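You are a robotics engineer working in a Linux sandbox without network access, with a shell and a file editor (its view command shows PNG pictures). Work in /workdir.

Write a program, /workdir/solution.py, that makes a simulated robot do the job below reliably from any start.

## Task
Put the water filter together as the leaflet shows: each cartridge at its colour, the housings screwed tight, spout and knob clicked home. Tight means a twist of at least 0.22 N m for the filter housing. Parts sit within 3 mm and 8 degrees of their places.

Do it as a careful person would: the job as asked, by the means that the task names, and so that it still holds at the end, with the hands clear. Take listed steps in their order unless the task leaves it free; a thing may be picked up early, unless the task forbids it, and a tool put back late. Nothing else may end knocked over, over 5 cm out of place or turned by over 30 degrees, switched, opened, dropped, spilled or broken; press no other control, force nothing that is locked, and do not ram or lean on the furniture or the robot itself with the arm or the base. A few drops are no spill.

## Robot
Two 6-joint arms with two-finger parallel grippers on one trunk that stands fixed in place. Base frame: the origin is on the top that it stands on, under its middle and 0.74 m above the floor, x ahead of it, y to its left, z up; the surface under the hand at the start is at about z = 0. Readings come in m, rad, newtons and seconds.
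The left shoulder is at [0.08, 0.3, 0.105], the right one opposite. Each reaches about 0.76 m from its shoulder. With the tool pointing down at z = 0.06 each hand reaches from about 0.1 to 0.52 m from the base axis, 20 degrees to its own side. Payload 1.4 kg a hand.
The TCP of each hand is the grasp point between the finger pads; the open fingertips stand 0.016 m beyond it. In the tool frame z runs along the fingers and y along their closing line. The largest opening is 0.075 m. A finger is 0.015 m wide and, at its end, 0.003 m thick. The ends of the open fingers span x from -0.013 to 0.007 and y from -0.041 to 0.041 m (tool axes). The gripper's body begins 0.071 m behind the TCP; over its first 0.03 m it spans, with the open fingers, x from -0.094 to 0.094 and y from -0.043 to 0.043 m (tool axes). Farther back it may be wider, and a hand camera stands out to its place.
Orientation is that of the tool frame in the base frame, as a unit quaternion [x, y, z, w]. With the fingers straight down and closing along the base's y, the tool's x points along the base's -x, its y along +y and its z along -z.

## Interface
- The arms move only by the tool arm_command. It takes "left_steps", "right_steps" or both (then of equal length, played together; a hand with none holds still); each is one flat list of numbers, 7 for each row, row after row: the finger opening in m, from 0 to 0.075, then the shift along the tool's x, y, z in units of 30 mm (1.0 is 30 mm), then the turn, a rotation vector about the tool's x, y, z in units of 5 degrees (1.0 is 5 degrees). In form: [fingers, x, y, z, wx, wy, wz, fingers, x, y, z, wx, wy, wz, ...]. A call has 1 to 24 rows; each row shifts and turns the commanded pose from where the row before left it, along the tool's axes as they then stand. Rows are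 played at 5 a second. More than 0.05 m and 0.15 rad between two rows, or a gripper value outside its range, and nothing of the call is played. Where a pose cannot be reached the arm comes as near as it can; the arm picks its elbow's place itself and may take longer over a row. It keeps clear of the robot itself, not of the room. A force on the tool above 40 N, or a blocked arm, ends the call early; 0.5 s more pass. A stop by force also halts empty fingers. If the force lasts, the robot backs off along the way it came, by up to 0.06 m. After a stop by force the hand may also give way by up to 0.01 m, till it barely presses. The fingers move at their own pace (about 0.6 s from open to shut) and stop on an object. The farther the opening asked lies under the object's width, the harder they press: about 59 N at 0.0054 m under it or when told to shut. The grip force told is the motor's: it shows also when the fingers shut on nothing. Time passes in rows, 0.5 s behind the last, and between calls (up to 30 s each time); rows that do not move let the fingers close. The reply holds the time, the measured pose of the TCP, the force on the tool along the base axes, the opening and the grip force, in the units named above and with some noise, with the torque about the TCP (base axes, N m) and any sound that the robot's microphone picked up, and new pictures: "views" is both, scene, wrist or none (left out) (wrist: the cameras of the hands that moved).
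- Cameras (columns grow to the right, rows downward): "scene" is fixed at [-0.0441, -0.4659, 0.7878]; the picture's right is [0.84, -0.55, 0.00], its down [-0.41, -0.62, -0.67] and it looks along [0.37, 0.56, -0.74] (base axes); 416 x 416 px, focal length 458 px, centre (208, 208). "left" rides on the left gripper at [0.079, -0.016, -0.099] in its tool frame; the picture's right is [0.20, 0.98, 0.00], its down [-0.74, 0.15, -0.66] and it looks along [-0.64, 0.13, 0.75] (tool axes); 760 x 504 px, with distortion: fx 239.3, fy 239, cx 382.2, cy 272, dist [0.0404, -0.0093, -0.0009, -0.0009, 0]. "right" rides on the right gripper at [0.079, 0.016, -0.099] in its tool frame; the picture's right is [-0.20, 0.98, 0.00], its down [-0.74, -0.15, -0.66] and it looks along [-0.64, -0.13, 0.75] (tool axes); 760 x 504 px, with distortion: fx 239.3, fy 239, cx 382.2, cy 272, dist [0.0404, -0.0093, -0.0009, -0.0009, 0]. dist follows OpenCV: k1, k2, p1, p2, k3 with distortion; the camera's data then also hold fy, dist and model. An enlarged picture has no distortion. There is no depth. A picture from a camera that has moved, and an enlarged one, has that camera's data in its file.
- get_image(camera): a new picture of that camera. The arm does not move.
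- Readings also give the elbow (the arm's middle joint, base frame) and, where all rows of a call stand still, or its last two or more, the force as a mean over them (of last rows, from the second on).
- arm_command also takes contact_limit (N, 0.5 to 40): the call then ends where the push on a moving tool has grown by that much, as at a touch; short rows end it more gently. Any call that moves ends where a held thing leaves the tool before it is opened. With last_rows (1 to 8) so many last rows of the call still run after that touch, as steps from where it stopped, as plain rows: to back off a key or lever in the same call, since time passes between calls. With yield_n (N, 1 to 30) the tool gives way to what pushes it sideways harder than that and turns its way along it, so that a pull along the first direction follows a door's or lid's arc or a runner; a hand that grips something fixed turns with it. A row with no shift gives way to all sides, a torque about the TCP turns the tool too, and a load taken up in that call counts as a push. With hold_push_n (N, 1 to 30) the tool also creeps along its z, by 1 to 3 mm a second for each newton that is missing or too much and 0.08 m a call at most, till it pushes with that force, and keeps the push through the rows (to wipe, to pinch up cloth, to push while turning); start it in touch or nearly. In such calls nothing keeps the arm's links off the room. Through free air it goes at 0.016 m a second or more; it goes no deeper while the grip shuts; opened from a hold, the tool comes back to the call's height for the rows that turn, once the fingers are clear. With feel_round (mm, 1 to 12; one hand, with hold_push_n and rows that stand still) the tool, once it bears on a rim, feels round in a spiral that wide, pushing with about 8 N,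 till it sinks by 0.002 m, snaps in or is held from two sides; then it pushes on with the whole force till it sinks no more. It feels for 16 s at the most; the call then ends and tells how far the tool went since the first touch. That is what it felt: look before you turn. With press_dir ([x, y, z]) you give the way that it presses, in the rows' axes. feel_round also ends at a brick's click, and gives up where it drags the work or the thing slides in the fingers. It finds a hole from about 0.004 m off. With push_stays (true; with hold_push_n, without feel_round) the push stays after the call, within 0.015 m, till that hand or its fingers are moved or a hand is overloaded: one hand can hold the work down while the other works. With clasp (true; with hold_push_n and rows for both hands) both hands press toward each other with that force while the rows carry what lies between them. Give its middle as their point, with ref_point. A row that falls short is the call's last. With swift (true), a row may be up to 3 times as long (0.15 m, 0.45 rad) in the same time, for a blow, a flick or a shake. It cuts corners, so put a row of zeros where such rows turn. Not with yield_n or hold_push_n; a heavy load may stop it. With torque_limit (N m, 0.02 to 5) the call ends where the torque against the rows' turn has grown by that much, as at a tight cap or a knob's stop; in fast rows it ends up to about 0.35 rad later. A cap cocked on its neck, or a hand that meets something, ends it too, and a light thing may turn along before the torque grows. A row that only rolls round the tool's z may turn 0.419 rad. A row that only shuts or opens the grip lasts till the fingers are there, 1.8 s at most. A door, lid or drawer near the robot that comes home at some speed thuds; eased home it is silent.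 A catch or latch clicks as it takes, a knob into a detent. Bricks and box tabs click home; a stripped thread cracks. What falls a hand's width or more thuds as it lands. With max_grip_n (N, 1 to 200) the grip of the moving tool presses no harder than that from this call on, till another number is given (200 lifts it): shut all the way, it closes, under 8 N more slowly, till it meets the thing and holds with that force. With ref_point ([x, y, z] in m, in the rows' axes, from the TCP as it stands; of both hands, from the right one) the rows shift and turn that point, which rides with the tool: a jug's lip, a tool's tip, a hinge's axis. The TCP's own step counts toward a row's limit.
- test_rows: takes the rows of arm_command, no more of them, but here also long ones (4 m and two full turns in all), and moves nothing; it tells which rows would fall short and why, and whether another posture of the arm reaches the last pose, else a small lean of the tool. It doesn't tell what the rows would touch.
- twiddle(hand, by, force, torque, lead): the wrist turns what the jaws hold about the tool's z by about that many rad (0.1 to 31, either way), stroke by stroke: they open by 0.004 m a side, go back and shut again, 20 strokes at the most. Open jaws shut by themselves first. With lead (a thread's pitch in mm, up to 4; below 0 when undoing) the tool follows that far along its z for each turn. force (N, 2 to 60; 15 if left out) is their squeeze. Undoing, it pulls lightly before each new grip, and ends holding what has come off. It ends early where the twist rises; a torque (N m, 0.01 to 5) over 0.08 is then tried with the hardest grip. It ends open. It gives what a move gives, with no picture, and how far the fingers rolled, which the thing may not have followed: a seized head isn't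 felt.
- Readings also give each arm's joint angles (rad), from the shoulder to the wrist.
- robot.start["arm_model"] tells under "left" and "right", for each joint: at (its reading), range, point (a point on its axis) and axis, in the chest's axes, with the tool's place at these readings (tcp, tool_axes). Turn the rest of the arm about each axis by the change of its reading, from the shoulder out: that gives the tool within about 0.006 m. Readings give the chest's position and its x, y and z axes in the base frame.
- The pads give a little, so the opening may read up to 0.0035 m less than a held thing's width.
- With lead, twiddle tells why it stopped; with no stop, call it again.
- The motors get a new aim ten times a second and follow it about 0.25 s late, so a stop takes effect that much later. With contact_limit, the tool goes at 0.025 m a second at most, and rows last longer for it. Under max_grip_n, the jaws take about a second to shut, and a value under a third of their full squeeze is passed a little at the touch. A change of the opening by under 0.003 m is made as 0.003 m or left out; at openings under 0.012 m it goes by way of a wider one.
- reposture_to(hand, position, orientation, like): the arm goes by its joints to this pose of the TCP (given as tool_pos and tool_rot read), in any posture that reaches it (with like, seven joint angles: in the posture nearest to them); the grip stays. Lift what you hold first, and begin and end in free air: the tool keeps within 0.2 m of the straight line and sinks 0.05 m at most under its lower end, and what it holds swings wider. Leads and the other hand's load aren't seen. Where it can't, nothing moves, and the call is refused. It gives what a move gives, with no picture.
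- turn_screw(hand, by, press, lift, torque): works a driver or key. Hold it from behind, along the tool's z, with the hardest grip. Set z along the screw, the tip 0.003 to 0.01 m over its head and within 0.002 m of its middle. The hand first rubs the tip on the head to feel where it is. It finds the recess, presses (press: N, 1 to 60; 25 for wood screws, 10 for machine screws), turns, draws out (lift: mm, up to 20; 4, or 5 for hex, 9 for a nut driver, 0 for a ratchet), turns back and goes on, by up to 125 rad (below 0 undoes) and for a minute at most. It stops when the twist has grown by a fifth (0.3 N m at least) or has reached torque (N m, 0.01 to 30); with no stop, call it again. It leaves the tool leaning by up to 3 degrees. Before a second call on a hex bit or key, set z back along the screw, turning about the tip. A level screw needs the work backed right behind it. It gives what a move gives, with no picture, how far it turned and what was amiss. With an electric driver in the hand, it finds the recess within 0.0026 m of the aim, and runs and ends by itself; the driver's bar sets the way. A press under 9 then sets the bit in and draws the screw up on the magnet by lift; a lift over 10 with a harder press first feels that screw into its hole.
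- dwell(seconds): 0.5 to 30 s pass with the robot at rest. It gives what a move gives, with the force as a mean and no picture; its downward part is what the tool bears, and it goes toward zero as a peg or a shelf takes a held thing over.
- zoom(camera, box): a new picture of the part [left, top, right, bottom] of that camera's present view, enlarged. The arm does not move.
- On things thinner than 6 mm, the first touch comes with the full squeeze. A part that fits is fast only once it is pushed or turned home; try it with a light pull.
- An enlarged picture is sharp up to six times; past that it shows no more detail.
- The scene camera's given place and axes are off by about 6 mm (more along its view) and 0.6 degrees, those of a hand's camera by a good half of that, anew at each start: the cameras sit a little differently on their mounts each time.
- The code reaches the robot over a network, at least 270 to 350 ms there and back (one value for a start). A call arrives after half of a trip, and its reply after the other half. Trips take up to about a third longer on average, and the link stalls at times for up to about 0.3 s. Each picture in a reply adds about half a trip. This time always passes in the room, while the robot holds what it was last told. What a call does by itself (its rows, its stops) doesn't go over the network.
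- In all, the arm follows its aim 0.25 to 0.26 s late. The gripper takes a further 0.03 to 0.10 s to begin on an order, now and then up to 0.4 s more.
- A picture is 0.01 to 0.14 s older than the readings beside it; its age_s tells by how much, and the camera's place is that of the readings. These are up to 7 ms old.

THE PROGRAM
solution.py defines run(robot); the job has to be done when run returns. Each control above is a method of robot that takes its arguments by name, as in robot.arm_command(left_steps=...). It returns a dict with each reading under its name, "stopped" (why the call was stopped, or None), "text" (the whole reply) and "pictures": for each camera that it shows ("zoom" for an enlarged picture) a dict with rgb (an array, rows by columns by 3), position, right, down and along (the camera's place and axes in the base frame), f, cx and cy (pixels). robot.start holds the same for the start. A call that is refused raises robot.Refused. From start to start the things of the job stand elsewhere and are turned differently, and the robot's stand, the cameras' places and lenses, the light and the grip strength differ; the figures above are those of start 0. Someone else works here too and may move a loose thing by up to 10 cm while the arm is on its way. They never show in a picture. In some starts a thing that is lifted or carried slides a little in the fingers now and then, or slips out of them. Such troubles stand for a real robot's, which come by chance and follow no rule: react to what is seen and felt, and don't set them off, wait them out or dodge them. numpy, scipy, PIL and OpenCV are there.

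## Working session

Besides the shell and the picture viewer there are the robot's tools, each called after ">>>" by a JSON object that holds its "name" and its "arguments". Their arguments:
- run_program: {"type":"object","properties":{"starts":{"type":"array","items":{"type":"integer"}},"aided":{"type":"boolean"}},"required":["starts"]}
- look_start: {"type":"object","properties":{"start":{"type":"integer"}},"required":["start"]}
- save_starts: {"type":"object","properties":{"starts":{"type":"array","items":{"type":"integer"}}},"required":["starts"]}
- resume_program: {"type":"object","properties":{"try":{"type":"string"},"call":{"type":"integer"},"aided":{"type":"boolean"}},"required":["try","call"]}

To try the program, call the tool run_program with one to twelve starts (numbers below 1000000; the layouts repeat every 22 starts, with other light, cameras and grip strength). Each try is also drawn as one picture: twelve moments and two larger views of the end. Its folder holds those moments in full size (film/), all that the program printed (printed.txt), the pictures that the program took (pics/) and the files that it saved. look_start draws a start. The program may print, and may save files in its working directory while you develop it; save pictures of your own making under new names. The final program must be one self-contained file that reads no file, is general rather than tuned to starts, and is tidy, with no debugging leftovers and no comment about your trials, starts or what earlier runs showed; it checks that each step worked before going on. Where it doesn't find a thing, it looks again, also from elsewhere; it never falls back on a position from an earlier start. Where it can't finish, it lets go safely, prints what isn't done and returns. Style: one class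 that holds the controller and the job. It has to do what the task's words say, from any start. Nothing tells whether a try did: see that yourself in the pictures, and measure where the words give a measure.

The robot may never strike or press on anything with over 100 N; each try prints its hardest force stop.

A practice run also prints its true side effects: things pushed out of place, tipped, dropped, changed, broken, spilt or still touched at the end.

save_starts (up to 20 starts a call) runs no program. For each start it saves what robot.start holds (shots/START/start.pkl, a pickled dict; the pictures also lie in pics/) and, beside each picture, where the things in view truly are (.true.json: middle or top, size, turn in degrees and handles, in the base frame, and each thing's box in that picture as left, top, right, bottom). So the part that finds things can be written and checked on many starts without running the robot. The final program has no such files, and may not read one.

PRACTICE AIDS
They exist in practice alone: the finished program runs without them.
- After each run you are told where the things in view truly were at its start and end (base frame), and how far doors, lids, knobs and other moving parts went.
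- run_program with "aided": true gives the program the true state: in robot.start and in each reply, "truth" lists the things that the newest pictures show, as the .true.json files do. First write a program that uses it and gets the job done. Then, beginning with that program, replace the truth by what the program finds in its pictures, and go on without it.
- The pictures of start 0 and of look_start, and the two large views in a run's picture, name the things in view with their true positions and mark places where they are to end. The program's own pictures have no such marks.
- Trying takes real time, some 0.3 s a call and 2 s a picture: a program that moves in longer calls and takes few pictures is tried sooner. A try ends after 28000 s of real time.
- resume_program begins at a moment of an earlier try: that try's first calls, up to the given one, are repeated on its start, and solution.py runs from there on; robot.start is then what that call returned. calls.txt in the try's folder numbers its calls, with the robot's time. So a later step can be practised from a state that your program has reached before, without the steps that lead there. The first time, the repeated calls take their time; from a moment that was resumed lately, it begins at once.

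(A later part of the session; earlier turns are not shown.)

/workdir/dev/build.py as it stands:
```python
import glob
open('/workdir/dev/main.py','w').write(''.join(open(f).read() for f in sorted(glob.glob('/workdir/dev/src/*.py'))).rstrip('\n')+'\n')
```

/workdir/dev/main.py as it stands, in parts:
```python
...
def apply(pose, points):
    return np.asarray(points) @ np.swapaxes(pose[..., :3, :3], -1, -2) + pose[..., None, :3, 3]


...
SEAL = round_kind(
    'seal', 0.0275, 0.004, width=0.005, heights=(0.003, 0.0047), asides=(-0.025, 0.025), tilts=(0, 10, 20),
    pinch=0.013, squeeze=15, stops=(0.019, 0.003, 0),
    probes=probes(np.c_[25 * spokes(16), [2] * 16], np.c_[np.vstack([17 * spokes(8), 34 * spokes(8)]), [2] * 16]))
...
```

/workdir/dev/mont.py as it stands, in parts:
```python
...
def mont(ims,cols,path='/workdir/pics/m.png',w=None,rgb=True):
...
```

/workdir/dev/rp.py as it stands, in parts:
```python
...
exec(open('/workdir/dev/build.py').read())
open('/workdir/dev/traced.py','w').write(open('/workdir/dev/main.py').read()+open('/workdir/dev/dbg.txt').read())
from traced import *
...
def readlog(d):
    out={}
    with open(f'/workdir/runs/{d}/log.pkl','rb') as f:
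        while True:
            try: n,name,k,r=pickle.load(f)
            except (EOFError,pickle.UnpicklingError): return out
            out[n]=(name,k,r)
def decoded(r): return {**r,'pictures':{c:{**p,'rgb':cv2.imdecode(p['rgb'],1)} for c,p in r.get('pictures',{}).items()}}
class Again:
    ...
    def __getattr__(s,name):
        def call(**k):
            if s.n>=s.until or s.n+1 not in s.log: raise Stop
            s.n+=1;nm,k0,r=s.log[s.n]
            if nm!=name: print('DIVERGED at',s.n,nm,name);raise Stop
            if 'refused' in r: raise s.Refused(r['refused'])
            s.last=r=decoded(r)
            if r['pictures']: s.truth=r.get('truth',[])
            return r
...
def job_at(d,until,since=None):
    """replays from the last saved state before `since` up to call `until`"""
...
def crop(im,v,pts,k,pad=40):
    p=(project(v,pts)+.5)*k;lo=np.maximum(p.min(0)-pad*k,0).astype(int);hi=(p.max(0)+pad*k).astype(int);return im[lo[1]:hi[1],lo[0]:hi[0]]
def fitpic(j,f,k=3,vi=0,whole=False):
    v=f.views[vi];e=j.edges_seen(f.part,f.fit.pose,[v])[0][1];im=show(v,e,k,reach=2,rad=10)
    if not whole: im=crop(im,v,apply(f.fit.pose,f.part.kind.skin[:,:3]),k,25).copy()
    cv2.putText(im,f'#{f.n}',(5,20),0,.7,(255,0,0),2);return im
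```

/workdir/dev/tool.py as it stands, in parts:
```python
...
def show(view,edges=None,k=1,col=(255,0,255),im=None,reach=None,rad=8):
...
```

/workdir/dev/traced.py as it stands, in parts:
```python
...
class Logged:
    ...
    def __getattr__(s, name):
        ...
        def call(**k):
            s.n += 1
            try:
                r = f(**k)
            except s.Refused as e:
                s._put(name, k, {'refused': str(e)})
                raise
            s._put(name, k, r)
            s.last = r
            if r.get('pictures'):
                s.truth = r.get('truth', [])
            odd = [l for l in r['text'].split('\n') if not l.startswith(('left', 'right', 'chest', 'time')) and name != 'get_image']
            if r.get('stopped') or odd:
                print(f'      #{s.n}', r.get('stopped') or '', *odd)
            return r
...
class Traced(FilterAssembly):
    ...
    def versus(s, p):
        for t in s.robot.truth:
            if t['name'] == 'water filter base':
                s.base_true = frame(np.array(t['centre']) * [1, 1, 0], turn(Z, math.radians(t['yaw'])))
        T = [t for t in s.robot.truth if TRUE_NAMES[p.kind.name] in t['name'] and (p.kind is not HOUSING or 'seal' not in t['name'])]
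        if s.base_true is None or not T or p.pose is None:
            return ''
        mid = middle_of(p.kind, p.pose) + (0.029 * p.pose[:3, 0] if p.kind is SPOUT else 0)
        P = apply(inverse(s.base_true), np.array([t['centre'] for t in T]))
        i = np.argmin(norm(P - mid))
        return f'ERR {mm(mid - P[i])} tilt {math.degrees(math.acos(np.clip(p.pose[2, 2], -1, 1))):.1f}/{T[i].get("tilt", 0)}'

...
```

```bash
cd /workdir; cut -c1-200 runs/028_start0/printed.txt | head -150
```

```text
#7 0s   look left fit 228 0.94 
#9 0s   look left fit 222 0.77 
#11 0s   look left fit 235 0.89 
#14 0s   look left fit 223 0.93 
#17 0s   look left fit 255 0.93 
#19 0s   look left fit 265 0.92 
#21 0s   look left fit 184 0.74 
#24 0s   look right fit 231 0.79 
#27 0s   look right fit 194 0.73 
#30 0s   look right fit 210 0.94 
#33 0s   look right fit 176 0.67 
#36 0s   look right fit 222 0.82 
#39 0s   look right fit 233 0.85 
#41 0s   look right fit 238 0.79 
        measure chrome spout n15 good 472 share 0.50 score 7.47/9.00  [ 149.2 -159.8   10.8] ax [ 10. -59. 998.] moved [-0.   1.   0.8] 
        measure teal knob n15 good 407 share 0.73 score 11.11/11.76  [191.7 -30.2  10.1] ax [178.  33. 984.] moved [ 0.2 -0.3 -0.1] 
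        measure teal knob n15 good 376 share 0.67 score 11.30/11.79  [202.6 -33.6  18.3] ax [-886.  397.  239.] moved [ 2.6  0.2 -1.7] 
        measure teal knob n15 good 1 share 0.00 score -13.29/13.29 UNSOUND [ -27.2 -116.9   51.4] ax [-97. -77. 992.] moved [-2.3 -3.8  2.3] 
        measure blue housing n15 good 628 share 0.72 score 7.62/11.05  [ -34.7 -225.2    9.1] ax [  -3.    1. 1000.] moved [ 3.6 -0.4 -0.9] 
        measure blue housing n15 good 398 share 0.67 score 3.52/8.64 UNSOUND [  -2.6 -412.3   35. ] ax [-188.  982.   17.] moved [-1.4  1.4 -0.8] 
        measure blue housing n15 good 116 share 0.12 score -10.32/10.56 UNSOUND [ -1.3 -47.2  73.3] ax [-117. -138.  984.] moved [ -7.9 -10.9  13.4] 
        measure blue housing n15 good 508 share 0.79 score 7.15/8.05  [  59.9 -269.9    9.6] ax [  -3.    7. 1000.] moved [ 4.4 -4.6 -0.4] 
        measure blue housing n15 good 309 share 0.80 score 4.58/5.39  [  -2.6 -412.3   35. ] ax [-188.  982.   16.] moved [-1.4  1.4 -0.9] 
        measure blue housing n15 good 119 share 0.12 score -10.17/10.35 UNSOUND [  1.2 -48.7  72.3] ax [-141. -107.  984.] moved [ -6.7 -10.7  12.4] 
        measure blue housing n15 good 1 share 0.02 score 0.06/0.06 UNSOUND [-259.9  -71.     0. ] ax [   2.    3. 1000.] moved [-0.1 -0.2  0. ] 
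        measure blue housing n15 good 308 share 0.80 score 4.68/5.39  [  -2.6 -412.3   35. ] ax [-188.  982.   16.] moved [-1.4  1.4 -0.9] 
        measure blue housing n15 good 107 share 0.12 score -9.60/9.60 UNSOUND [  3.9 -45.1  84.6] ax [-152. -193.  969.] moved [ -4.7 -11.9  23.8] 
        measure red cartridge n15 good 299 share 0.81 score 5.70/5.73  [-75.3 302.7   9.8] ax [   4.   10. 1000.] moved [-0.7 -1.7 -0.2] 
        measure red cartridge n15 good 108 share 0.24 score 2.33/6.07 UNSOUND [-91.3 257.4  18. ] ax [317. 893. 320.] moved [1.9 6.1 4.7] 
        measure red cartridge n15 good 13 share 0.02 score -12.10/11.85 UNSOUND [ -7.4 -33.5  64.6] ax [ 140. -223.  965.] moved [-1.2  0.5  1.5] 
        measure yellow cartridge n15 good 502 share 0.75 score 9.73/9.99  [ -7.1 250.1   9.3] ax [   8.    1. 1000.] moved [ 1.4  2.8 -0.7] 
        measure yellow cartridge n15 good 95 share 0.15 score 1.63/9.90 UNSOUND [-27.3 208.6  18.5] ax [405. 858. 315.] moved [-1. -0.  5.] 
        measure yellow cartridge n15 good 18 share 0.02 score -11.87/12.01 UNSOUND [ -5.9 -35.9  65.7] ax [  66. -192.  979.] moved [-2.9 -0.6  3.3] 
        measure black cartridge n15 good 492 share 0.82 score 7.98/9.26  [ 48.9 274.5   9.6] ax [  13.    6. 1000.] moved [ 0.1  1.  -0.4] 
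        measure black cartridge n15 good 112 share 0.20 score 1.45/8.40 UNSOUND [ 24.4 233.3  16.1] ax [500. 851. 162.] moved [ 1.9  2.1 -4.4] 
        measure black cartridge n15 good 72 share 0.09 score -11.20/11.92 UNSOUND [  2.2 -39.1  64.7] ax [  98. -154.  983.] moved [ 6.6 -2.1  2.4] 
        measure black seal n15 good 598 share 0.69 score 4.86/6.42  [134.6  10.9  17.8] ax [ -12.    0. 1000.] moved [ 0.6  0.9 -1.2] 
        measure black seal n15 good 136 share 0.28 score -7.01/7.78 UNSOUND [  0.7 -43.1  50.3] ax [-78.  -8. 997.] moved [0.5 0.9 4.8] 
        measure black seal n15 good 618 share 0.69 score 5.08/6.13  [134.8 102.8  17.8] ax [  -8.  -12. 1000.] moved [ 0.8 -0.3 -1.2] 
        measure black seal n15 good 137 share 0.28 score -6.91/7.51 UNSOUND [  0.1 -42.9  50.4] ax [-79. -17. 997.] moved [-0.1  1.1  4.9] 
        measure black seal n15 good 615 share 0.68 score 3.34/5.98  [134.6 194.7  17.9] ax [ -10.  -19. 1000.] moved [ 0.6 -1.4 -1.1] 
        measure black seal n15 good 138 share 0.28 score -6.95/7.61 UNSOUND [  0.1 -43.   50.5] ax [-85. -15. 996.] moved [-0.   1.   4.9] 
#43 0s prepared; station [282.4  93.    0. ] ['yellow', 'black', 'red']
     chrome spout [ 149.2 -159.8   10.8] ax [ 10. -59. 998.] vote inf 
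     teal knob [193.6 -29.8  10. ] ax [   0.    0. 1000.] vote 1.0 
     blue housing [ -34.9 -225.1   10. ] ax [   0.   -0. 1000.] vote 2.0 
     blue housing [  59.7 -269.5   10. ] ax [  -0.    0. 1000.] vote 0.77 
     blue housing [  -2.6 -412.3   36.8] ax [-188.  982.   -0.] vote 1.46 
     red cartridge [-75.2 303.1  10. ] ax [   0.   -0. 1000.] vote inf 
     yellow cartridge [ -6.7 250.1  10. ] ax [  -0.   -0. 1000.] vote inf 
     black cartridge [ 49.5 274.8  10. ] ax [  -0.    0. 1000.] vote inf 
     black seal [134.6  10.9  19. ] ax [   0.   -0. 1000.] vote inf 
     black seal [134.8 102.7  19. ] ax [  -0.    0. 1000.] vote inf 
     black seal [134.6 194.6  19. ] ax [  -0.    0. 1000.] vote inf 
#43 0s === step 0 black seal try 1
#43 0s take black seal [134.8 102.7  19. ] ax [  -0.    0. 1000.] left tilt 10 at [-25.    1.3  17.7]
#46 0s   look left fit 172 0.94 
        measure black seal n1 good 43 share 0.67 score 0.67/0.70  [134.7 104.2  19.1] ax [   0.   -4. 1000.] moved [-0.1  1.4  0.1] ERR [145.7 -30.8   0.1] tilt 0.2/0
#54 175s   shut 4.8 19.6
#56 0s   look left fit 139 0.77 
        measure black seal n1 good 43 share 1.00 score 0.56/0.56  [130.4 105.3  39.8] ax [  23.  -13. 1000.] moved [-0.3 -0.1 -1.9] ERR [141.4 -29.7  20.8] tilt 1.5/0
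#59 0s   look left fit 199 0.89 
        measure black seal n1 good 37 share 0.79 score 0.59/0.59  [ -2.2 118.3  94.2] ax [110. -46. 993.] moved [-2.5  1.7 -1.9] ERR [  9.  -16.8  75.2] tilt 6.8/0
#60 189s   lower 19.0 [ -0.6 118.9  83.5] ax [   1.    1. 1000.]
#61 0s   look left fit 205 0.92 
        measure black seal n1 good 45 share 0.96 score 0.56/0.57  [ -0.6 119.5  82.8] ax [  12.   -3. 1000.] moved [-0.3  0.  -0.6] ERR [ 10.4 -15.5  63.8] tilt 0.7/0
#62 191s   lower 3.0 [  0.3 119.8  67.2] ax [   1.   -5. 1000.]
#63 0s   look left fit 208 0.92 
        measure black seal n1 good 42 share 0.89 score 0.46/0.57  [  0.  119.8  66.5] ax [   9.   -7. 1000.] moved [-0.5 -0.2 -0.6] ERR [ 11.1 -15.2  47.5] tilt 0.6/0
#66 196s   lower 0 [ -0.1 119.7  64.2] ax [  -2.    2. 1000.]
#69 0s   look left fit 231 0.93 
        measure black seal n1 good 30 share 0.65 score 0.66/0.79  [ -0.2 120.   54.5] ax [-173.   -4.  985.] moved [-0.5  0.   8.9] ERR [ 10.5 -15.   35.4] tilt 10.0/0
#69 0s === step 0 black seal try 2
#69 0s take black seal [134.6 194.6  19. ] ax [  -0.    0. 1000.] left tilt 0 at [-25.   -1.   17.7]
#71 0s   look left fit 125 1.0 
        measure black seal n1 good 42 share 0.66 score 0.08/0.58 UNSOUND [134.6 196.1  19.3] ax [  -0.   -0. 1000.] moved [0.  1.5 0.3] ERR [145.6  61.1   0.3] tilt 0.0/0
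#71 0s   LOST black seal [134.6 194.6  19. ] ax [  -0.    0. 1000.]
Setback: the seal is not where it was.
#71 0s === step 0 black seal try 3
#74 0s   look left fit 125 0.95 
        measure black seal n2 good 60 share 0.60 score 0.11/0.83 UNSOUND [133.4 194.6  18.8] ax [  -3.  -26. 1000.] moved [-0.6  1.5 -0.2] ERR [144.4  59.5  -0.2] tilt 1.5/0
        measure black seal n2 good 0 share 0.00 score 0.00/0.00 UNSOUND [ -0.  -44.   45.5] ax [   0.    0. 1000.] moved [0. 0. 0.] ERR [120.  -42.   -9.5] tilt 0.0/19
#76 0s   look left fit 109 0.93 
        measure black seal n3 good 100 share 0.60 score 0.62/1.28  [134.6 195.   16.6] ax [  -4.   15. 1000.] moved [ 0.5 -1.  -2.4] ERR [145.5  60.   -2.4] tilt 0.9/0
        measure black seal n3 good 9 share 0.32 score -0.56/0.56 UNSOUND [  2.1 -44.5  45.9] ax [ -9. -61. 998.] moved [ 2.1 -0.6  0.4] ERR [122.1 -42.6  -9.1] tilt 3.6/19
#78 0s   look left fit 245 0.98 
        measure black seal n4 good 143 share 0.62 score 1.40/1.88  [134.6 195.2  17.4] ax [  -5.    1. 1000.] moved [ 0.6 -0.8 -1.6] ERR [145.6  60.2  -1.6] tilt 0.3/0
        measure black seal n4 good 16 share 0.47 score -0.56/0.56 UNSOUND [ -2.8 -48.7  44. ] ax [-58.  -4. 998.] moved [-2.9 -4.7 -1.5] ERR [117.1 -46.7 -11. ] tilt 3.3/19
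#78 0s take black seal [134.6 195.2  19. ] ax [  -0.    0. 1000.] left tilt 0 at [25.   1.  17.7]
#81 0s   look left fit 42 0.91 
        measure black seal n1 good 45 share 0.70 score 0.41/0.60  [133.9 194.6  17.7] ax [   3.    1. 1000.] moved [-0.7 -0.6 -1.3] ERR [144.9  59.6  -1.3] tilt 0.2/0
#89 241s   shut 0.0 45.2
Setback: the fingers missed the seal.
#91 246s === step 0 black seal try 4
#91 246s take black seal [133.9 194.6  17.7] ax [   3.    1. 1000.] left tilt 0 at [-25.   -1.   17.7]
#94 0s   look left fit 128 0.98 
        measure black seal n1 good 42 share 0.66 score 0.19/0.73 UNSOUND [136.3 196.3  19.1] ax [  -2.    3. 1000.] moved [2.4 1.7 1.4] ERR [147.3  61.3   0.1] tilt 0.2/0
#94 0s   LOST black seal [133.9 194.6  17.7] ax [   3.    1. 1000.]
Setback: the seal is not where it was.
#94 0s === step 0 black seal try 5
#97 0s   look left fit 98 0.89 
        measure black seal n2 good 66 share 0.67 score 0.51/0.75  [135.6 195.6  17.7] ax [ -27.    4. 1000.] moved [-1.5 -0.4 -1.3] ERR [146.5  60.6  -1.3] tilt 1.6/0
        measure black seal n2 good 14 share 0.50 score -0.40/0.40 UNSOUND [ -7.6 -41.6  47.4] ax [ 156. -152.  976.] moved [-7.3  2.1  1.8] ERR [112.7 -39.9  -7.7] tilt 12.6/19
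#100 0s   look left fit 40 1.0 
        measure black seal n3 good 103 share 0.63 score 0.67/1.37  [135.3 195.4  17.7] ax [ -15.    0. 1000.] moved [-1.7 -0.6 -1.3] ERR [146.3  60.4  -1.3] tilt 0.9/0
        measure black seal n3 good 10 share 0.36 score -0.33/0.33 UNSOUND [-11.4 -39.6  46.7] ax [ 156. -176.  972.] moved [-11.1   4.1   1.1] ERR [108.9 -37.9  -8.4] tilt 13.6/19
#102 0s   look left fit 57 1.0 
        measure black seal n4 good 147 share 0.64 score 1.33/2.08  [135.4 195.4  18.2] ax [ -26.   -6. 1000.] moved [-1.6  2.4 -0.8] ERR [146.4  60.4  -0.8] tilt 1.5/0
        measure black seal n4 good 11 share 0.33 score -0.56/0.56 UNSOUND [ -0.1 -44.9  47. ] ax [-91. -22. 996.] moved [-0.3 -1.   1.5] ERR [119.7 -43.   -8. ] tilt 5.4/19
#102 0s take black seal [135.4 195.4  19. ] ax [  -0.    0. 1000.] left tilt 0 at [25.   1.  17.7]
#104 0s   look left fit 43 0.88 
        measure black seal n1 good 36 share 0.59 score 0.22/0.62 UNSOUND [135.4 195.2  17.7] ax [   2.    2. 1000.] moved [ 0.  -0.2 -1.3] ERR [146.4  60.2  -1.3] tilt 0.1/0
#104 0s   LOST black seal [135.4 195.4  19. ] ax [  -0.    0. 1000.]
Setback: the seal is not where it was.
#104 0s === step 0 black seal try 6
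#107 0s   look left fit 33 0.97 
        measure black seal n2 good 90 share 0.68 score 0.87/1.11  [134.4 196.1  17.8] ax [  -2.    7. 1000.] moved [ 0.4  0.1 -1.2] ERR [145.4  61.1  -1.2] tilt 0.4/0
        measure black seal n2 good 0 share 0.00 score 0.00/0.00 UNSOUND [  0.  -44.   45.5] ax [  -0.    0. 1000.] moved [-0.  0.  0.] ERR [120.  -42.   -9.5] tilt 0.0/19
#109 0s   look left fit 46 0.98 
        measure black seal n3 good 138 share 0.70 score 1.52/1.83  [134.7 196.2  19.2] ax [  -3.  -14. 1000.] moved [0.7 0.2 0.2] ERR [145.7  61.2   0.2] tilt 0.8/0
        measure black seal n3 good 0 share 0.00 score 0.00/0.00 UNSOUND [ -0.  -44.   45.5] ax [  -0.    0. 1000.] moved [-0.  0.  0.] ERR [120.  -42.   -9.5] tilt 0.0/19
#109 0s take black seal [134.7 196.2  19. ] ax [  -0.   -0. 1000.] left tilt 0 at [25.   1.  17.7]
#111 0s   look left fit 43 0.91 
        measure black seal n1 good 43 share 0.67 score 0.31/0.67  [135.4 195.4  17.8] ax [   3.    1. 1000.] moved [ 0.7 -0.8 -1.2] ERR [146.4  60.4  -1.2] tilt 0.2/0
#119 309s   shut 5.3 18.7
#121 0s   look left fit 37 0.97 
        measure black seal n1 good 38 share 0.93 score 0.34/0.56  [135.8 195.2  46.3] ax [  20.  -26. 1000.] moved [-0.4  0.3  1.1] ERR [146.8  60.2  27.3] tilt 1.9/0
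#124 0s   look left fit 192 0.87 
        measure black seal n1 good 35 share 0.85 score 0.31/0.31  [  1.4 122.1  93.7] ax [ -16.   10. 1000.] moved [ 0.2 -0.3 -3.2] ERR [ 12.4 -12.9  74.7] tilt 1.1/0
#129 329s   lower 19.0 [ -1.6 120.1  82.8] ax [   6.   -4. 1000.]
#130 0s   look left fit 192 0.88 
        measure black seal n1 good 37 share 0.90 score 0.38/0.38  [ -0.9 120.6  81.7] ax [  -1.    1. 1000.] moved [-0.3  0.1 -1.2] ERR [ 10.1 -14.4  62.7] tilt 0.1/0
#135 336s   lower 3.0 [  0.3 119.4  67.2] ax [   1.    9. 1000.]
#136 0s   look left fit 197 0.88 
        measure black seal n1 good 29 share 0.71 score 0.25/0.25  [ -0.1 119.   66.4] ax [  -8.   12. 1000.] moved [ 0.2 -0.1 -0.7] ERR [ 10.9 -16.   47.4] tilt 0.8/0
#140 342s   lower 0 [  0.  119.5  64.6] ax [  -0.   -1. 1000.]
#143 0s   look left fit 215 0.88 
        measure black seal n1 good 29 share 0.97 score 0.00/0.00 UNSOUND [ -0.5 120.2  49.9] ax [  21.   -2. 1000.] moved [-0.5  0.2  4.4] ERR [ 10.5 -14.8  30.9] tilt 1.2/0
#146 0s   look left fit 138 0.97 
        measure black seal n1 good 25 share 0.78 score 0.13/0.13  [  1.1 119.8  50.2] ax [ 40.   2. 999.] moved [ 1.2 -0.2  4.7] ERR [ 12.2 -15.2  31.2] tilt 2.3/0
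#146 0s === step 0 black seal try 7
#146 0s take black seal [134.6  10.9  19. ] ax [   0.   -0. 1000.] left tilt 10 at [-25.    1.3  17.7]
#149 0s   look left fit 133 0.92 
        measure black seal n1 good 38 share 0.59 score 0.63/0.73  [134.6  12.   19.1] ax [  -1.   -6. 1000.] moved [0.  1.1 0.1] ERR [ 145.6 -123.     0.1] tilt 0.4/0
#157 379s   shut 5.3 18.4
#159 0s   look left fit 100 0.77 
        measure black seal n1 good 36 share 0.88 score 0.56/0.56  [133.9  11.5  47.3] ax [  -6.    8. 1000.] moved [-0.5 -0.1 -0.5] ERR [ 144.9 -122.5   -0.7] tilt 0.6/1
Setback: there is no place for the seal.
#159 0s === step 0 black seal try 8
Setback: there is no place for the seal.
```

```bash
cd /workdir/dev; sed -i "s/turn(Z, math.radians(t\['yaw'\])))/turn(Z, math.radians(t['yaw'] + 90)))/" dbg.txt
python - <<'EOF'
import re
s=open('/workdir/dev/dbg.txt').read()
s=s.replace("            s.last = r\n","            s.last = r if 'time' in r else s.last\n")
open('/workdir/dev/dbg.txt','w').write(s)
s=open('/workdir/dev/rp.py').read()
s=s.replace("s.last=r=decoded(r)","r=decoded(r);s.last=r if 'time' in r else s.last")
open('/workdir/dev/rp.py','w').write(s)
EOF
cat > a.py <<'EOF'
from rp import *
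j=job_at('028_start0',94,43)
ims=[]
for f in j.fits:
    if f.n in(46,56,69,71,81,94):
        ims.append(fitpic(j,f));v=f.views[0];c=(v.colours==2)*255+(v.colours==0)*100
        ims.append(crop(cv2.resize(c.astype(np.uint8),None,fx=3,fy=3,interpolation=0),v,apply(f.fit.pose,SEAL.skin[:,:3]),3,25))
mont(ims,4,w=380)
EOF
python a.py | cut -c1-190
```

```text
#43 0s === step 0 black seal try 1
#43 0s take black seal [134.8 102.7  19. ] ax [  -0.    0. 1000.] left tilt 10 at [-25.    1.3  17.7]
#46 161s   look left fit 172 0.94 
        measure black seal n1 good 43 share 0.67 score 0.67/0.70  [134.7 104.2  19.1] ax [   0.   -4. 1000.] moved [-0.1  1.4  0.1] ERR [-0.3  1.2  0.1] tilt 0.2/0
#54 175s   shut 4.8 19.6
#56 177s   look left fit 139 0.77 
        measure black seal n1 good 43 share 1.00 score 0.56/0.56  [130.4 105.3  39.8] ax [  23.  -13. 1000.] moved [-0.3 -0.1 -1.9] ERR [ 0.4  0.3 -1.2] tilt 1.5/3
#59 186s   look left fit 199 0.89 
        measure black seal n1 good 37 share 0.79 score 0.59/0.59  [ -2.2 118.3  94.2] ax [110. -46. 993.] moved [-2.5  1.7 -1.9] ERR [ 1.   0.2 -1.8] tilt 6.8/9
#60 189s   lower 19.0 [ -0.6 118.9  83.5] ax [   1.    1. 1000.]
#61 189s   look left fit 205 0.92 
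        measure black seal n1 good 45 share 0.96 score 0.56/0.57  [ -0.6 119.5  82.8] ax [  12.   -3. 1000.] moved [-0.3  0.  -0.6] ERR [ 1.4  0.5 -2.2] tilt 0.7/2
#62 191s   lower 3.0 [  0.3 119.8  67.2] ax [   1.   -5. 1000.]
#63 191s   look left fit 208 0.92 
        measure black seal n1 good 42 share 0.89 score 0.46/0.57  [  0.  119.8  66.5] ax [   9.   -7. 1000.] moved [-0.5 -0.2 -0.6] ERR [ 2.1 -0.2 -2.5] tilt 0.6/2
#66 196s   lower 0 [ -0.1 119.7  64.2] ax [  -2.    2. 1000.]
#69 200s   look left fit 231 0.93 
        measure black seal n1 good 30 share 0.65 score 0.66/0.79  [ -0.2 120.   54.5] ax [-173.   -4.  985.] moved [-0.5  0.   8.9] ERR [ 1.5  0.  -0.6] tilt 10.0/19
#69 200s === step 0 black seal try 2
#69 200s take black seal [134.6 194.6  19. ] ax [  -0.    0. 1000.] left tilt 0 at [-25.   -1.   17.7]
#71 205s   look left fit 125 1.0 
        measure black seal n1 good 42 share 0.66 score 0.08/0.58 UNSOUND [134.6 196.1  19.3] ax [  -0.   -0. 1000.] moved [0.  1.5 0.3] ERR [-0.4  1.1  0.3] tilt 0.0/0
#71 205s   LOST black seal [134.6 194.6  19. ] ax [  -0.    0. 1000.]
Setback: the seal is not where it was.
#71 205s === step 0 black seal try 3
#74 209s   look left fit 125 0.95 
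        measure black seal n2 good 60 share 0.60 score 0.11/0.83 UNSOUND [133.4 194.6  18.8] ax [  -3.  -26. 1000.] moved [-0.6  1.5 -0.2] ERR [-1.6 -0.5 -0.2] tilt 1.5/0
        measure black seal n2 good 0 share 0.00 score 0.00/0.00 UNSOUND [ -0.  -44.   45.5] ax [   0.    0. 1000.] moved [0. 0. 0.] ERR [-135.   -55.    26.5] tilt 0.0/0
#76 214s   look left fit 109 0.93 
        measure black seal n3 good 100 share 0.60 score 0.62/1.28  [134.6 195.   16.6] ax [  -4.   15. 1000.] moved [ 0.5 -1.  -2.4] ERR [-0.5  0.  -2.4] tilt 0.9/0
        measure black seal n3 good 9 share 0.32 score -0.56/0.56 UNSOUND [  2.1 -44.5  45.9] ax [ -9. -61. 998.] moved [ 2.1 -0.6  0.4] ERR [-132.9  -55.6   26.9] tilt 3.6/0
#78 219s   look left fit 245 0.98 
        measure black seal n4 good 143 share 0.62 score 1.40/1.88  [134.6 195.2  17.4] ax [  -5.    1. 1000.] moved [ 0.6 -0.8 -1.6] ERR [-0.4  0.2 -1.6] tilt 0.3/0
        measure black seal n4 good 16 share 0.47 score -0.56/0.56 UNSOUND [ -2.8 -48.7  44. ] ax [-58.  -4. 998.] moved [-2.9 -4.7 -1.5] ERR [-137.9  -59.7   25. ] tilt 3.3/0
#78 219s take black seal [134.6 195.2  19. ] ax [  -0.    0. 1000.] left tilt 0 at [25.   1.  17.7]
#81 227s   look left fit 42 0.91 
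        measure black seal n1 good 45 share 0.70 score 0.41/0.60  [133.9 194.6  17.7] ax [   3.    1. 1000.] moved [-0.7 -0.6 -1.3] ERR [-1.1 -0.4 -1.3] tilt 0.2/0
#89 241s   shut 0.0 45.2
Setback: the fingers missed the seal.
#91 246s === step 0 black seal try 4
#91 246s take black seal [133.9 194.6  17.7] ax [   3.    1. 1000.] left tilt 0 at [-25.   -1.   17.7]
#94 255s   look left fit 128 0.98 
        measure black seal n1 good 42 share 0.66 score 0.19/0.73 UNSOUND [136.3 196.3  19.1] ax [  -2.    3. 1000.] moved [2.4 1.7 1.4] ERR [-0.7  1.3  0.1] tilt 0.2/0
#94 255s   LOST black seal [133.9 194.6  17.7] ax [   3.    1. 1000.]
Setback: the seal is not where it was.
#94 255s === step 0 black seal try 5
```

View /workdir/pics/m.png

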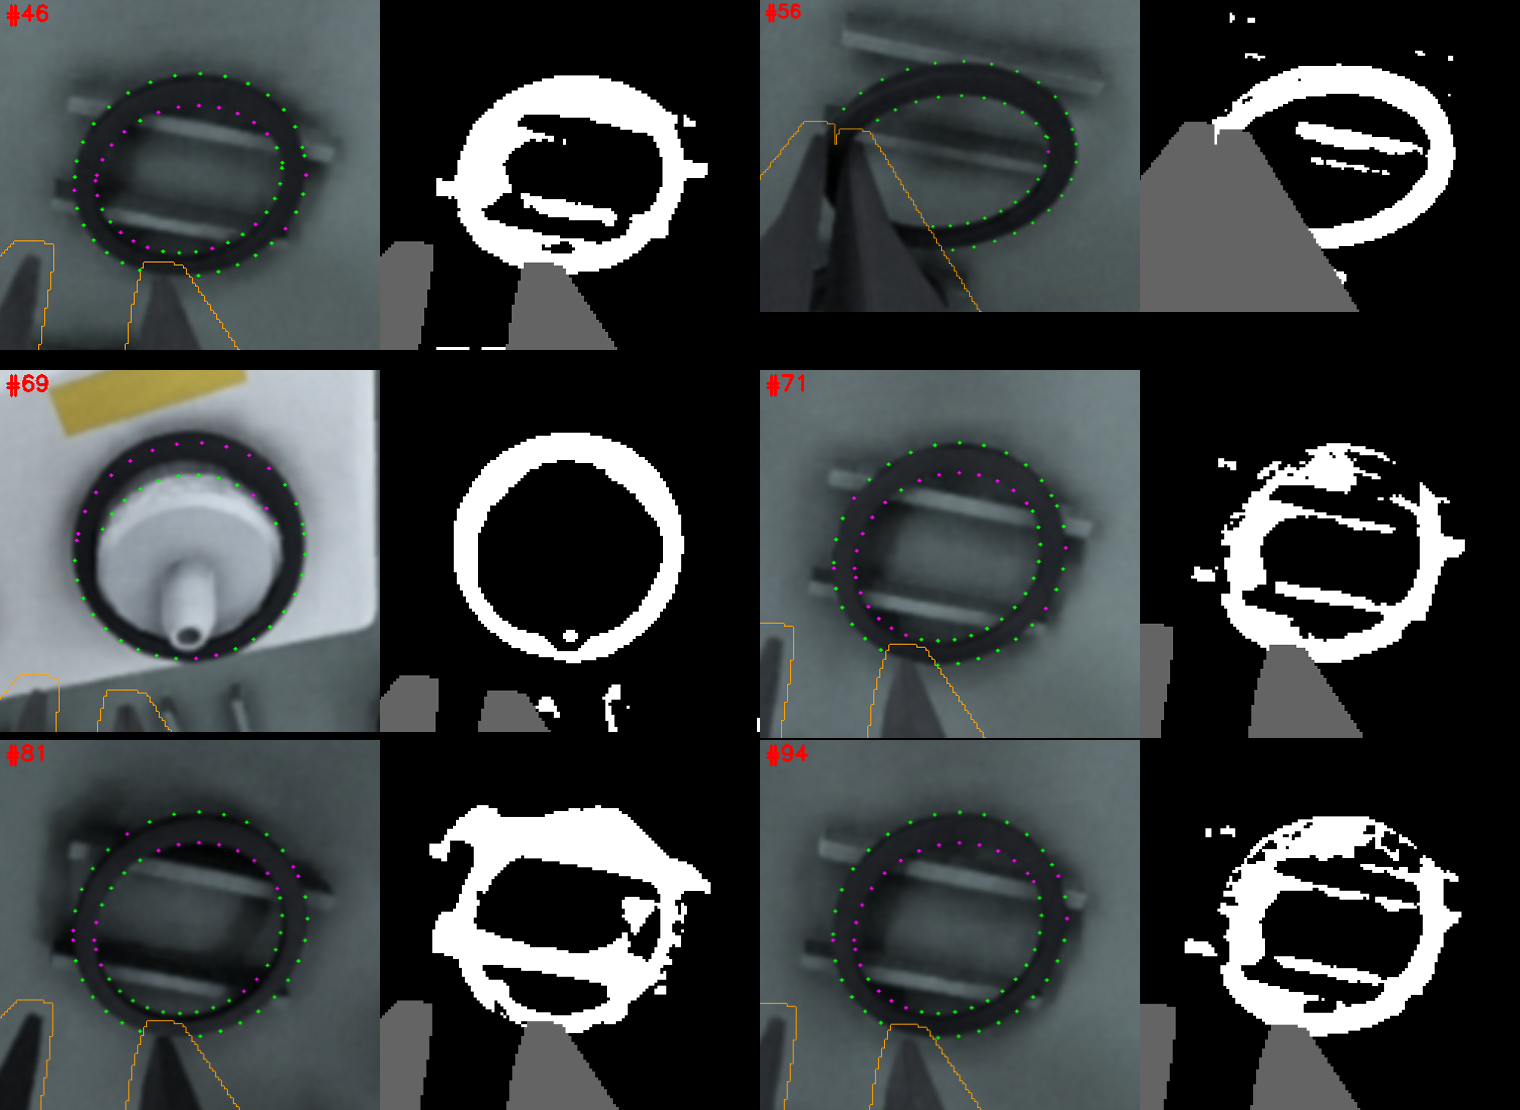

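```bash
cd /workdir/dev; cat > a.py <<'EOF'
from rp import *
for d in ('028_start0','028_start5'):
    log=readlog(d)
    for n,(name,k,r) in log.items():
        T=[t for t in r.get('truth',[]) if 'seal' in t['name'] and t['centre'][2]>0.04 and abs(t['centre'][0]-(.28 if d[-1]=='0' else .23))<.02] if name=='get_image' else []
        if T: print(n,[(t['centre'],t.get('tilt',0)) for t in T])
print([t for t in r['truth'] if 'seal' in t['name']] if 'truth' in r else r.keys())
EOF
python a.py; grep -n "measure\|lower" ../runs/028_start5/printed.txt | sed -n 30,45p | cut -c1-200
cat > a.py <<'EOF'
from rp import *
j=job_at('028_start0',69,43)
ims=[fitpic(j,f,6) for f in j.fits if f.n in(59,61,63)]
f=j.fits[-1];ims.append(crop(show(f.views[0],None,6),f.views[0],apply(f.fit.pose,SEAL.skin[:,:3]),6,25))
mont(ims,2,w=760)
EOF
python a.py >/dev/null
```

```text
59 [([0.277, 0.213, 0.098], 9)]
61 [([0.278, 0.214, 0.087], 2)]
63 [([0.278, 0.215, 0.071], 2)]
69 [([0.278, 0.215, 0.057], 19)]
71 [([0.278, 0.215, 0.057], 19)]
72 [([0.278, 0.215, 0.057], 19)]
74 [([0.278, 0.215, 0.057], 19)]
76 [([0.278, 0.215, 0.057], 19)]
78 [([0.278, 0.215, 0.057], 19)]
81 [([0.278, 0.215, 0.057], 19)]
94 [([0.278, 0.215, 0.057], 19)]
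95 [([0.278, 0.215, 0.057], 19)]
97 [([0.278, 0.215, 0.057], 19)]
100 [([0.278, 0.215, 0.057], 19)]
102 [([0.278, 0.215, 0.057], 19)]
104 [([0.278, 0.215, 0.057], 19)]
105 [([0.278, 0.215, 0.057], 19)]
107 [([0.278, 0.215, 0.057], 19)]
109 [([0.278, 0.215, 0.057], 19)]
111 [([0.278, 0.215, 0.057], 19)]
121 [([0.278, 0.215, 0.057], 19)]
124 [([0.282, 0.217, 0.096], 1), ([0.278, 0.215, 0.057], 19)]
130 [([0.279, 0.215, 0.085], 2), ([0.278, 0.215, 0.057], 19)]
136 [([0.279, 0.214, 0.07], 2), ([0.281, 0.215, 0.048], 0)]
143 [([0.28, 0.215, 0.052], 0), ([0.281, 0.215, 0.048], 0)]
146 [([0.28, 0.215, 0.052], 0), ([0.281, 0.215, 0.048], 0)]
149 [([0.28, 0.215, 0.052], 0), ([0.281, 0.215, 0.048], 0)]
159 [([0.28, 0.215, 0.052], 0), ([0.281, 0.215, 0.048], 0)]
59 [([0.233, 0.314, 0.096], 1)]
65 [([0.23, 0.315, 0.086], 3)]
67 [([0.23, 0.315, 0.071], 3)]
75 [([0.231, 0.314, 0.056], 18)]
77 [([0.231, 0.314, 0.056], 18)]
78 [([0.231, 0.314, 0.056], 18)]
80 [([0.231, 0.314, 0.056], 18)]
82 [([0.231, 0.314, 0.056], 18)]
84 [([0.231, 0.314, 0.056], 18)]
94 [([0.231, 0.314, 0.056], 18)]
[{'name': 'housing seal', 'centre': [0.241, 0.425, 0.378], 'size': [0.056, 0.056, 0.004], 'yaw': -144.0, 'tilt': 49, 'foot_top_z': [0.354, 0.401]}, {'name': 'housing seal', 'centre': [0.231, 0.314, 0.056], 'size': [0.056, 0.056, 0.004], 'yaw': 15.0, 'tilt': 18, 'foot_top_z': [0.044, 0.068]}, {'name': 'housing seal', 'centre': [0.365, 0.206, 0.021], 'size': [0.056, 0.056, 0.004], 'yaw': -90.0, 'tilt': 0, 'foot_top_z': [0.019, 0.023]}]
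61:        measure black seal n1 good 34 share 0.83 score 0.56/0.56  [135.6 103.1  45.7] ax [  -6.   22. 1000.] moved [-0.3 -1.1  0.1] ERR [146.6 -31.9  26.7] tilt 1.3/0
63:        measure black seal n1 good 28 share 0.68 score 0.62/0.62  [  2.6 118.9  93.5] ax [ -30.   -6. 1000.] moved [ 0.7  0.1 -0.7] ERR [ 13.6 -16.1  74.5] tilt 1.7/0
64:#64 191s   lower 19.0 [ -0.  119.7  83.3] ax [   4.   -3. 1000.]
66:        measure black seal n1 good 29 share 0.71 score 0.62/0.62  [  0.3 120.2  82.4] ax [  17.   -1. 1000.] moved [ 0.3  0.  -1. ] ERR [ 11.4 -14.8  63.4] tilt 1.0/0
67:#66 193s   lower 3.0 [  0.  119.6  67.8] ax [   4.    2. 1000.]
69:        measure black seal n1 good 31 share 0.76 score 0.53/0.62  [  0.3 120.3  67.6] ax [  -8.  -11. 1000.] moved [ 0.6 -0.2 -0.2] ERR [ 11.3 -14.7  48.6] tilt 0.8/0
70:#72 200s   lower 0 [  0.8 120.4  65.7] ax [  -3.   -2. 1000.]
72:        measure black seal n1 good 13 share 0.45 score 0.50/0.50  [  0.8 120.3  50.4] ax [ 81.  -2. 997.] moved [0.9 0.3 4.9] ERR [ 11.9 -14.7  31.4] tilt 4.7/0
76:        measure black seal n1 good 38 share 0.58 score 0.23/0.62 UNSOUND [134.5 194.   18.7] ax [   2.    1. 1000.] moved [-0.2 -0.2 -0.3] ERR [145.5  59.   -0.3] tilt 0.2/0
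81:        measure black seal n2 good 67 share 0.66 score 0.71/0.83  [133.4 194.5  18.3] ax [ -12.    3. 1000.] moved [-0.6 -1.5 -0.7] ERR [144.4  59.5  -0.7] tilt 0.7/0
82:        measure black seal n2 good 19 share 0.63 score -0.29/0.29 UNSOUND [ -4.3 -46.8  46.8] ax [ 33.  12. 999.] moved [-4.2 -2.8  1.3] ERR [114.8 -47.8  -7.2] tilt 2.0/18
84:        measure black seal n3 good 110 share 0.66 score 1.33/1.59  [133.9 194.9  18.7] ax [   7.    5. 1000.] moved [-0.1 -1.1 -0.3] ERR [144.9  59.9  -0.3] tilt 0.5/0
85:        measure black seal n3 good 19 share 0.63 score -0.29/0.29 UNSOUND [ -4.2 -46.8  46.8] ax [  31.   12. 1000.] moved [-4.2 -2.8  1.3] ERR [114.8 -47.8  -7.2] tilt 1.9/18
88:        measure black seal n1 good 41 share 0.62 score 0.39/0.67  [134.5 194.   18.6] ax [   3.    2. 1000.] moved [ 0.6 -0.9 -0.4] ERR [145.5  59.   -0.4] tilt 0.2/0
91:        measure black seal n1 good 32 share 0.70 score 0.54/0.54  [134.2 194.1  48.7] ax [   5.    1. 1000.] moved [0.3 1.  0.7] ERR [145.2  59.1  29.7] tilt 0.3/0
```

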